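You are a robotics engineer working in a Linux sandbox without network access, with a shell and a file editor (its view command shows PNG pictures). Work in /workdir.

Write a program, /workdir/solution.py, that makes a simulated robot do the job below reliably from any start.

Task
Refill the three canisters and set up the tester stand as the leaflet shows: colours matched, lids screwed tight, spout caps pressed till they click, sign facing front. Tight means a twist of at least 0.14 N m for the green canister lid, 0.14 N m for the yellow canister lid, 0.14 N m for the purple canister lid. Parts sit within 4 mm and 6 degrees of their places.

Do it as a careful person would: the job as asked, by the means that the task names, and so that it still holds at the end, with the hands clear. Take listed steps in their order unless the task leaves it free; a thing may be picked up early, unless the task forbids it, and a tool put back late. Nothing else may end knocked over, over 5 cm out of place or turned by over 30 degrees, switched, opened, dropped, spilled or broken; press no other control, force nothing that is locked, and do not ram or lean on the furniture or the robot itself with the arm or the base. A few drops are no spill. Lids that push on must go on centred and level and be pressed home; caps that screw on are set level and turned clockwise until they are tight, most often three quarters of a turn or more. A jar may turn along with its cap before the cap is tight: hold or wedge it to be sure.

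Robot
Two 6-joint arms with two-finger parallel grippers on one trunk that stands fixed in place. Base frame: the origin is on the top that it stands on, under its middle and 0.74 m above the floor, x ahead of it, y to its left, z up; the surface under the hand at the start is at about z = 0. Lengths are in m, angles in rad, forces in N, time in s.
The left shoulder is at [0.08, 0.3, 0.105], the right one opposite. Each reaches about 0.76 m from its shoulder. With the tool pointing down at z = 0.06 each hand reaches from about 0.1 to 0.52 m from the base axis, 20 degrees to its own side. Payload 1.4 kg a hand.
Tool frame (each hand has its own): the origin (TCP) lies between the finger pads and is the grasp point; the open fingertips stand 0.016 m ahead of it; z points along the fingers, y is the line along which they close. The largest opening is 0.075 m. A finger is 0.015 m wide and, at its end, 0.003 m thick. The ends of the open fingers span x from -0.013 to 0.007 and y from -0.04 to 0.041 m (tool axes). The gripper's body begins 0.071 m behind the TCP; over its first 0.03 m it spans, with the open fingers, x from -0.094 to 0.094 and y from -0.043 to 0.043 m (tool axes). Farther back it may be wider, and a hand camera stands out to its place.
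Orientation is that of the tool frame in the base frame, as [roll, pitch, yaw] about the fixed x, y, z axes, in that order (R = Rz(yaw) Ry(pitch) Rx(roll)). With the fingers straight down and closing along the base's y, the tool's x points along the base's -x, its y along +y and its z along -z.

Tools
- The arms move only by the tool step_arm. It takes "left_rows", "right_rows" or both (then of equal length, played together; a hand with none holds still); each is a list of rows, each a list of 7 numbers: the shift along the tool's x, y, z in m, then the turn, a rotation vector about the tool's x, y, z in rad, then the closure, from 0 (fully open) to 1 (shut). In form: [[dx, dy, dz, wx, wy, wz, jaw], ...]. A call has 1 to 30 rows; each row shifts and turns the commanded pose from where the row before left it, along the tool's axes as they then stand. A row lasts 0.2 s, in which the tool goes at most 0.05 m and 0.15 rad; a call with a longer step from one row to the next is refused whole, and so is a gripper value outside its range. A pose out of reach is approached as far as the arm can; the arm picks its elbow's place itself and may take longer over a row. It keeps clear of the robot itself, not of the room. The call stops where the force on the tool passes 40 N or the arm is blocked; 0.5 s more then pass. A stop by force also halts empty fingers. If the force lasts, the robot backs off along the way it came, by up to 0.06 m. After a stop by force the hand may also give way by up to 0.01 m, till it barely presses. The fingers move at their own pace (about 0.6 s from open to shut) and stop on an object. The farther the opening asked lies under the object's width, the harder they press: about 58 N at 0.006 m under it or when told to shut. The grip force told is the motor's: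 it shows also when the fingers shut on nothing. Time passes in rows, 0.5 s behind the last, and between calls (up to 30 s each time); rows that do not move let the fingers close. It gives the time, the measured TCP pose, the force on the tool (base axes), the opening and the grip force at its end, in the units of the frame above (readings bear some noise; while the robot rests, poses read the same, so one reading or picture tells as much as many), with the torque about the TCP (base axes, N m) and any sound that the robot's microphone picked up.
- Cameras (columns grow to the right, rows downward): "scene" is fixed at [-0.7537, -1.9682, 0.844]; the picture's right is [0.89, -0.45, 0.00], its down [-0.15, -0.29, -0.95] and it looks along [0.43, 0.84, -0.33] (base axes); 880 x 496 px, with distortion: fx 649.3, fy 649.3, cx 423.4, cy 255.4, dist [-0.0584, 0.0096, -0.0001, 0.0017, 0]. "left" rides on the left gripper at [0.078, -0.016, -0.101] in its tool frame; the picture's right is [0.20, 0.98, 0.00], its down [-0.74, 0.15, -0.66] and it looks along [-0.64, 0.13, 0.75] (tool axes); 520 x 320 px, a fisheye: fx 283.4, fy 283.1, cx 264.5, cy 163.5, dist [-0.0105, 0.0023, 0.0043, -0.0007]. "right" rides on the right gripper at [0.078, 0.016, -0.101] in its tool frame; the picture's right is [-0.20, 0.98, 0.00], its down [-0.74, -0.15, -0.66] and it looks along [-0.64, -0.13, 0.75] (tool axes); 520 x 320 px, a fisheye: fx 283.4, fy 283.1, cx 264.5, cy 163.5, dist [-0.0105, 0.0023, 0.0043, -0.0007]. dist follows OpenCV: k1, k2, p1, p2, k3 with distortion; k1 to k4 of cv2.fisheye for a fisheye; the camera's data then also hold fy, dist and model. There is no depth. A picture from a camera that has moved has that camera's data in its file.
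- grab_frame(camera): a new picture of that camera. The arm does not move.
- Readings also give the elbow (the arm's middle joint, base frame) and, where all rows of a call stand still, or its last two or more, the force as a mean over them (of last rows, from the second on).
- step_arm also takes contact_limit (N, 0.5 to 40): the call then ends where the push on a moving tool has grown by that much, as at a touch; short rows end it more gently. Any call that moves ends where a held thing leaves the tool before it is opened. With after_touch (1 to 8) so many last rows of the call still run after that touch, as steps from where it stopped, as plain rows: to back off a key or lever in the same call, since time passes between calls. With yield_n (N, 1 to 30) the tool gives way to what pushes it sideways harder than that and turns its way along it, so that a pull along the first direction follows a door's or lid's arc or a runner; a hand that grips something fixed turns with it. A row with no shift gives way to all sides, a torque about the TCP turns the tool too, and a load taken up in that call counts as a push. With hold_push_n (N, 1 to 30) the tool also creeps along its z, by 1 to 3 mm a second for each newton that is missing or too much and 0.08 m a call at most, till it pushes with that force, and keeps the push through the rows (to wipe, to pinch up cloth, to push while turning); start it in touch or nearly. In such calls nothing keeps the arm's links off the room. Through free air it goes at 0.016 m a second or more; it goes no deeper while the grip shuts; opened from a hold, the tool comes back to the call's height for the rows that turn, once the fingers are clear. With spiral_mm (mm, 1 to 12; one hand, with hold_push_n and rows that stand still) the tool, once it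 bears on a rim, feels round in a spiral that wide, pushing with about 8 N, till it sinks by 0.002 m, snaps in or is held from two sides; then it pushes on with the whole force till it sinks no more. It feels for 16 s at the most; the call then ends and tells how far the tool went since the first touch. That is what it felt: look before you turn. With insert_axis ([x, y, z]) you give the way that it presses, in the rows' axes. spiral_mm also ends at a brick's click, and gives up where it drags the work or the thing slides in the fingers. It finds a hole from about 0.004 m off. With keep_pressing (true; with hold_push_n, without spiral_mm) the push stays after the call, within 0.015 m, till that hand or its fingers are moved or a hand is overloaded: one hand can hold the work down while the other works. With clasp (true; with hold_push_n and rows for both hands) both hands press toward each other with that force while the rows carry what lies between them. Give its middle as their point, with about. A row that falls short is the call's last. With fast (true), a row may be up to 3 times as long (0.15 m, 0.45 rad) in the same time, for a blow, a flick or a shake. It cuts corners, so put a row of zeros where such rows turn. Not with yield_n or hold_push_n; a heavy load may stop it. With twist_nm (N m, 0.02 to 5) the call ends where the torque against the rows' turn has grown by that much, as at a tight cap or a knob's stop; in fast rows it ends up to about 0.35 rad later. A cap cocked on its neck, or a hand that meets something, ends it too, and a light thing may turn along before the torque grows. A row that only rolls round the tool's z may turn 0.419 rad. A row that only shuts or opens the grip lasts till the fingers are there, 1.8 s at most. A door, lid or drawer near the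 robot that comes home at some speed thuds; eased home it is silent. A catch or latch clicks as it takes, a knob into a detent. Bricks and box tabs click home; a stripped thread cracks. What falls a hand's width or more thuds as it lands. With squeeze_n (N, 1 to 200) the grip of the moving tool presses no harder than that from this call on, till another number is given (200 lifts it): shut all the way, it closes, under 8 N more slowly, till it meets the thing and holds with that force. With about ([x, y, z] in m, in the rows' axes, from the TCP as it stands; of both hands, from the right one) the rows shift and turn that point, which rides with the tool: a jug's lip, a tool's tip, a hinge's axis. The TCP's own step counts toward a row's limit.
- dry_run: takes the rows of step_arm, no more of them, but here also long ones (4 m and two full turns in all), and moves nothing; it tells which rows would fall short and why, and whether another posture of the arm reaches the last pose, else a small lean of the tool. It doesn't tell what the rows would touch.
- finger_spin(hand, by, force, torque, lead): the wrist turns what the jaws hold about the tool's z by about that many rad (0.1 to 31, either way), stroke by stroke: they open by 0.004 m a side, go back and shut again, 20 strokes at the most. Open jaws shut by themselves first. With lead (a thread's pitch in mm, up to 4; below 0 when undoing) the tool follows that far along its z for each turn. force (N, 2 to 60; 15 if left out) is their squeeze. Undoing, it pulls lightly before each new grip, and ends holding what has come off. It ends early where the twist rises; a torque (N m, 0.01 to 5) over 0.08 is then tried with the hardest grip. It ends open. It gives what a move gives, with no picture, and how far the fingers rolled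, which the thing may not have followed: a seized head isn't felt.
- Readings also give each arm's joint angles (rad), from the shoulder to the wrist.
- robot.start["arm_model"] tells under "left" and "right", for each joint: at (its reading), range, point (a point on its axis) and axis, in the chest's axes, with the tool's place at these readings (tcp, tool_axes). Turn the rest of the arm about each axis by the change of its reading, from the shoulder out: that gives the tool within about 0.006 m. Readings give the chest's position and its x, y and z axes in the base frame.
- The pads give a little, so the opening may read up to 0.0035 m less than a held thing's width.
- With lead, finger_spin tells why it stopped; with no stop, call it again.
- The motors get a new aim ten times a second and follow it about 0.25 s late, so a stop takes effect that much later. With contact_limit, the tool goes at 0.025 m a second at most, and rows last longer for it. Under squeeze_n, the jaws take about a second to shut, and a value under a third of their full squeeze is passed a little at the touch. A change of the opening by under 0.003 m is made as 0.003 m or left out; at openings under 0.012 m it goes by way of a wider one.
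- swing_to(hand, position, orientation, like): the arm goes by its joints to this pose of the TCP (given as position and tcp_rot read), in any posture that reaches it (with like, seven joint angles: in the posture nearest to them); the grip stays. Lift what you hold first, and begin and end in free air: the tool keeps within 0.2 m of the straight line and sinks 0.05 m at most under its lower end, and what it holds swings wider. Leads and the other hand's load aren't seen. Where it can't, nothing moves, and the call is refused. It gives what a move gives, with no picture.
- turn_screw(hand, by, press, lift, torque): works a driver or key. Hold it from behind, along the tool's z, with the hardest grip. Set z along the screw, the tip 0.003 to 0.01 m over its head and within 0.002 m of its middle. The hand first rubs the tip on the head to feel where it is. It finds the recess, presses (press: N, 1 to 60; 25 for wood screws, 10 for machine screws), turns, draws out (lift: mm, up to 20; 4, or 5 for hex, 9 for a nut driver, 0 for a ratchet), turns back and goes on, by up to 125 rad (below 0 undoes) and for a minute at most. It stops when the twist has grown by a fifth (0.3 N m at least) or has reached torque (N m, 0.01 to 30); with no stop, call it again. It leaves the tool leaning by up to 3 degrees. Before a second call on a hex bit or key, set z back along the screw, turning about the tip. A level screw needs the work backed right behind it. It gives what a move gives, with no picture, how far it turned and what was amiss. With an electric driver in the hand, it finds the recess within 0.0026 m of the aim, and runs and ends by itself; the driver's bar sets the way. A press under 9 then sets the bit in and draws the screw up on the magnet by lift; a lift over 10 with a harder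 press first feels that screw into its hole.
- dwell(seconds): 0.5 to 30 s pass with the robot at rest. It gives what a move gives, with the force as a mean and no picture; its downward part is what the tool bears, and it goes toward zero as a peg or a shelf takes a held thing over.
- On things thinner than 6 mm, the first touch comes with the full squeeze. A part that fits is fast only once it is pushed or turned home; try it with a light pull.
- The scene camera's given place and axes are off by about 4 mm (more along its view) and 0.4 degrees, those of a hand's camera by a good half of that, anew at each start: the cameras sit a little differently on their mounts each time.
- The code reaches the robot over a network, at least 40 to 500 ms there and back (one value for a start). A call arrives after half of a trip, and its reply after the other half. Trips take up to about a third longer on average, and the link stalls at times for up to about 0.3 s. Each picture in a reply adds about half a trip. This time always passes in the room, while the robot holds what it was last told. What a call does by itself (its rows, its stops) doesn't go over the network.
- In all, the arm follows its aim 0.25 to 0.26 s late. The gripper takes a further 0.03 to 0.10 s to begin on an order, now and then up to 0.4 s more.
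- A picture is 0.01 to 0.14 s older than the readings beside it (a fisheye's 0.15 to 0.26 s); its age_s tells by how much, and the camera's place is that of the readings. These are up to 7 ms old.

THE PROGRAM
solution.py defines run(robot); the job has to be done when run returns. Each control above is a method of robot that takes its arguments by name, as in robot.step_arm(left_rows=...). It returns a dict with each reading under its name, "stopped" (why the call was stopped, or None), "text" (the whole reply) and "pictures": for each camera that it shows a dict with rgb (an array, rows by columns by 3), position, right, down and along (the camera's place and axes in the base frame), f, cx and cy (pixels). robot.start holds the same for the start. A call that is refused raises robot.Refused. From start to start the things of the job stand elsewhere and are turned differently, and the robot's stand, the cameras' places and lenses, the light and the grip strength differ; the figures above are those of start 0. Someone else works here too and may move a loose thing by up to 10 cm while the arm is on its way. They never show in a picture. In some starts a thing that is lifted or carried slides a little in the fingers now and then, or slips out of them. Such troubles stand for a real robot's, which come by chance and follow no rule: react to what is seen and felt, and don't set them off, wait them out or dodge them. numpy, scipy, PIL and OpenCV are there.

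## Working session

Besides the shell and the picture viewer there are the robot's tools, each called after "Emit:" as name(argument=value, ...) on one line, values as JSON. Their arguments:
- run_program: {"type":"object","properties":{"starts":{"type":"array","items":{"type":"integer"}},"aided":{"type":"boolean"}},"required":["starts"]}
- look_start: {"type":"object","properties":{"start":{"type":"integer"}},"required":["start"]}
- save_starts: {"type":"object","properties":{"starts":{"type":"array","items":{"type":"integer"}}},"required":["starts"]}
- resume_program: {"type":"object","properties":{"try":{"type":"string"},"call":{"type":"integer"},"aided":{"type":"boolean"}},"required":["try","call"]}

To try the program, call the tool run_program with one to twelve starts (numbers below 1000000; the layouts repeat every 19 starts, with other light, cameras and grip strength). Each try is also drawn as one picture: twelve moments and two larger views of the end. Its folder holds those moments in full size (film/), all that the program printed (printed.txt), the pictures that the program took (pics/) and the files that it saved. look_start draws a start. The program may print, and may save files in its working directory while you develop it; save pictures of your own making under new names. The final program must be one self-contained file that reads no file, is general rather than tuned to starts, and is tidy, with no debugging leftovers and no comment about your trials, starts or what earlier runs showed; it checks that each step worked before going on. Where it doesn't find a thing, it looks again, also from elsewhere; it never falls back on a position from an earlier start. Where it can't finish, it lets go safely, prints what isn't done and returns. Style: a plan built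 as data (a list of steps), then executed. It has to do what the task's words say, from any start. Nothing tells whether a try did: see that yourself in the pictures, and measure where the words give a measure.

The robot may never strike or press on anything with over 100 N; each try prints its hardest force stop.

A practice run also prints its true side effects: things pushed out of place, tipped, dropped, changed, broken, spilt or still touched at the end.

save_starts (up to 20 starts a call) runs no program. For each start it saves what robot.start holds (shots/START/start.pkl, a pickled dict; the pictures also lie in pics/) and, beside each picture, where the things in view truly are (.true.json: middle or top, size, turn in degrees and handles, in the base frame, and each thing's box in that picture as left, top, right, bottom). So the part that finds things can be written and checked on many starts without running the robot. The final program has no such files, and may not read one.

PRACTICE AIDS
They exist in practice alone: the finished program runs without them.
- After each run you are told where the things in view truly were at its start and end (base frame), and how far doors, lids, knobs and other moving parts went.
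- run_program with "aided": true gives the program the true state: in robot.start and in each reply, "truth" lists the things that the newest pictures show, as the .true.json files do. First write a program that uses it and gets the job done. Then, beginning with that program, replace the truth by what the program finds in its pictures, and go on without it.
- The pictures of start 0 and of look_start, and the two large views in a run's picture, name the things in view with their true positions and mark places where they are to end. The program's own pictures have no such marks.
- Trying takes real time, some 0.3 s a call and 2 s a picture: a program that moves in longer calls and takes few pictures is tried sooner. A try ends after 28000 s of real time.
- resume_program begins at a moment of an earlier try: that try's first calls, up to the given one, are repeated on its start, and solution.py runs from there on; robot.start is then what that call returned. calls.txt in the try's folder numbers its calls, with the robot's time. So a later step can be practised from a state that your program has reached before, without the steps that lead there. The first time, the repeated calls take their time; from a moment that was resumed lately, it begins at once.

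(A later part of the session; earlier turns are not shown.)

View /workdir/pics/b.png

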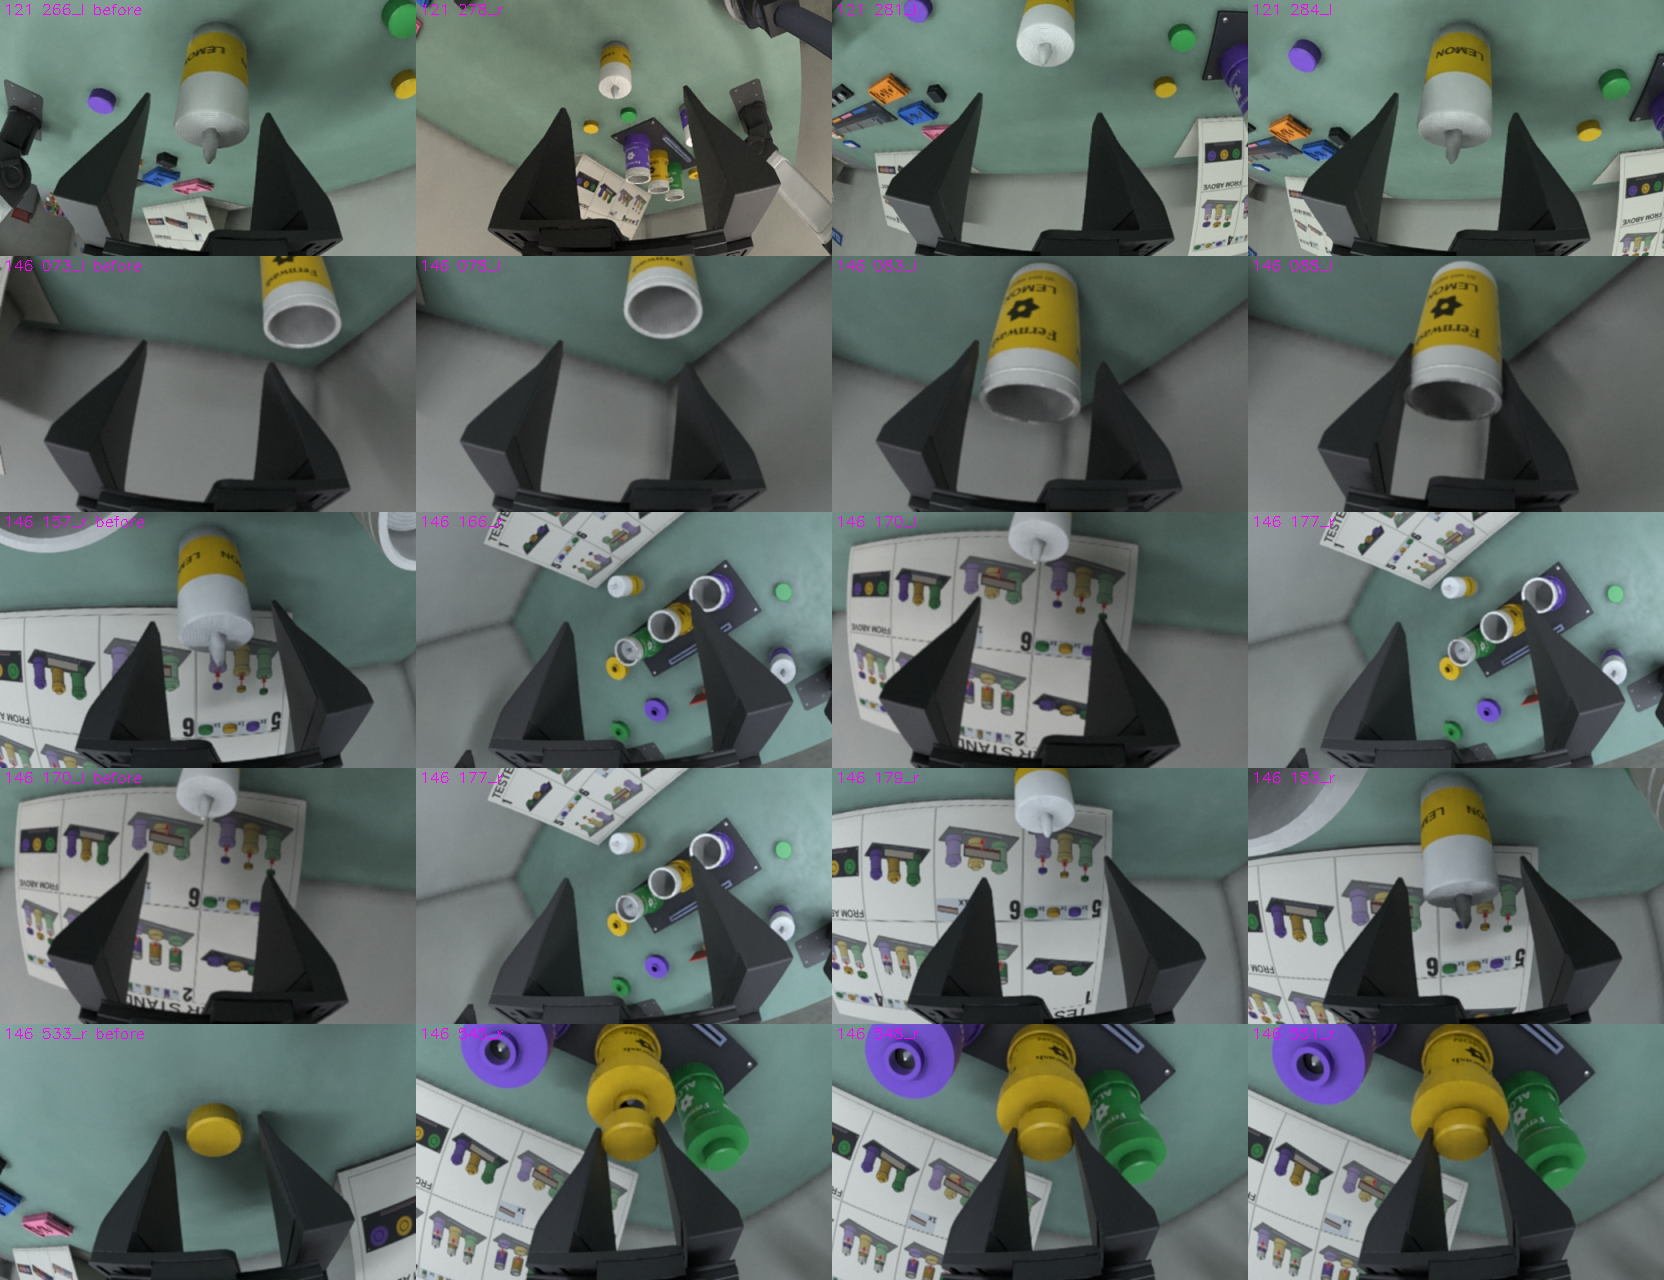

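View /workdir/pics/a.png

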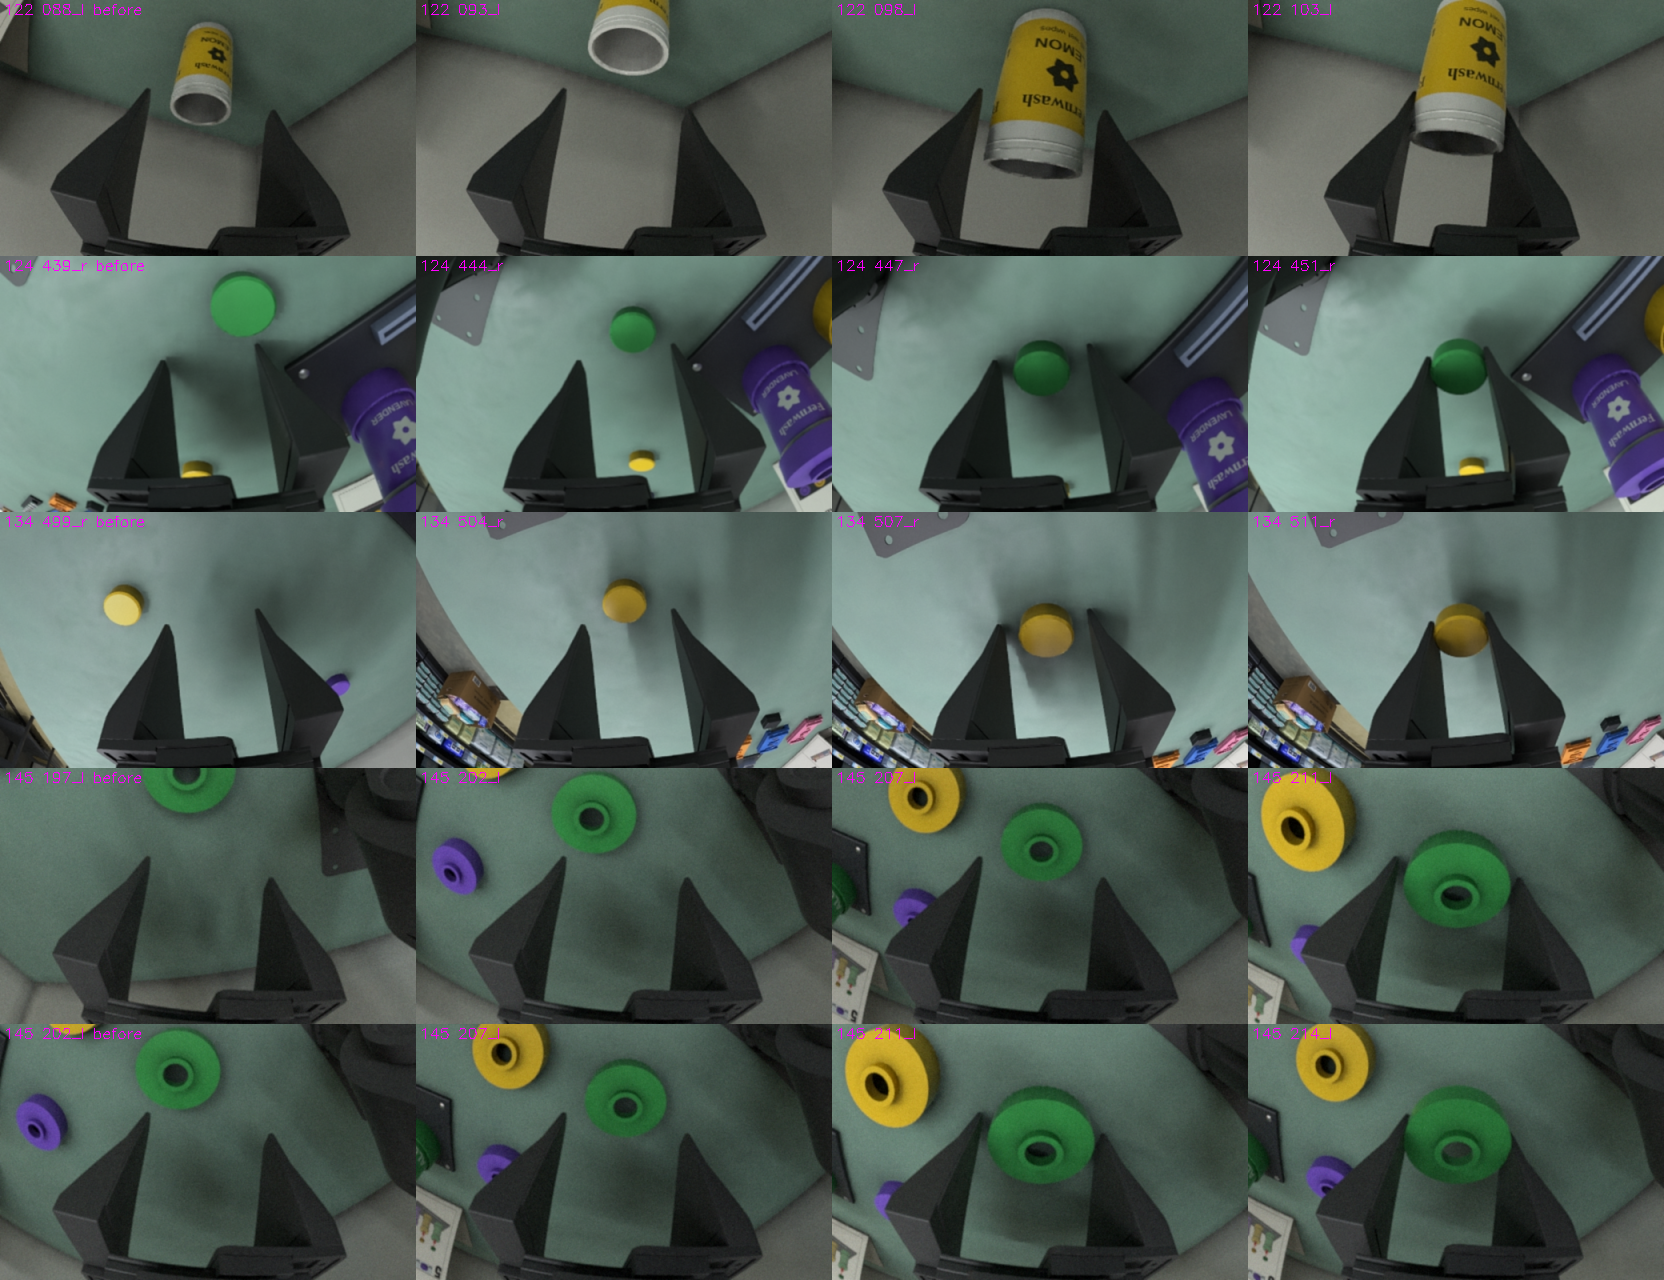

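```bash
cd /workdir && cmp solution.py dev/final_v48.py && echo "solution.py is the tested version" && grep -n -E "open\(|pickle|truth|imwrite|/workdir|sys\.|os\." solution.py; grep -n "^import\|^from" solution.py; cat runs/060_*/printed.txt | grep -c "Not done"
```

```text
solution.py is the tested version
8:import itertools
9:from collections import namedtuple
11:import cv2
12:import numpy as np
13:from scipy.ndimage import binary_closing, minimum_filter1d
14:from scipy.spatial.distance import cdist
15:from scipy.spatial.transform import Rotation
0
```

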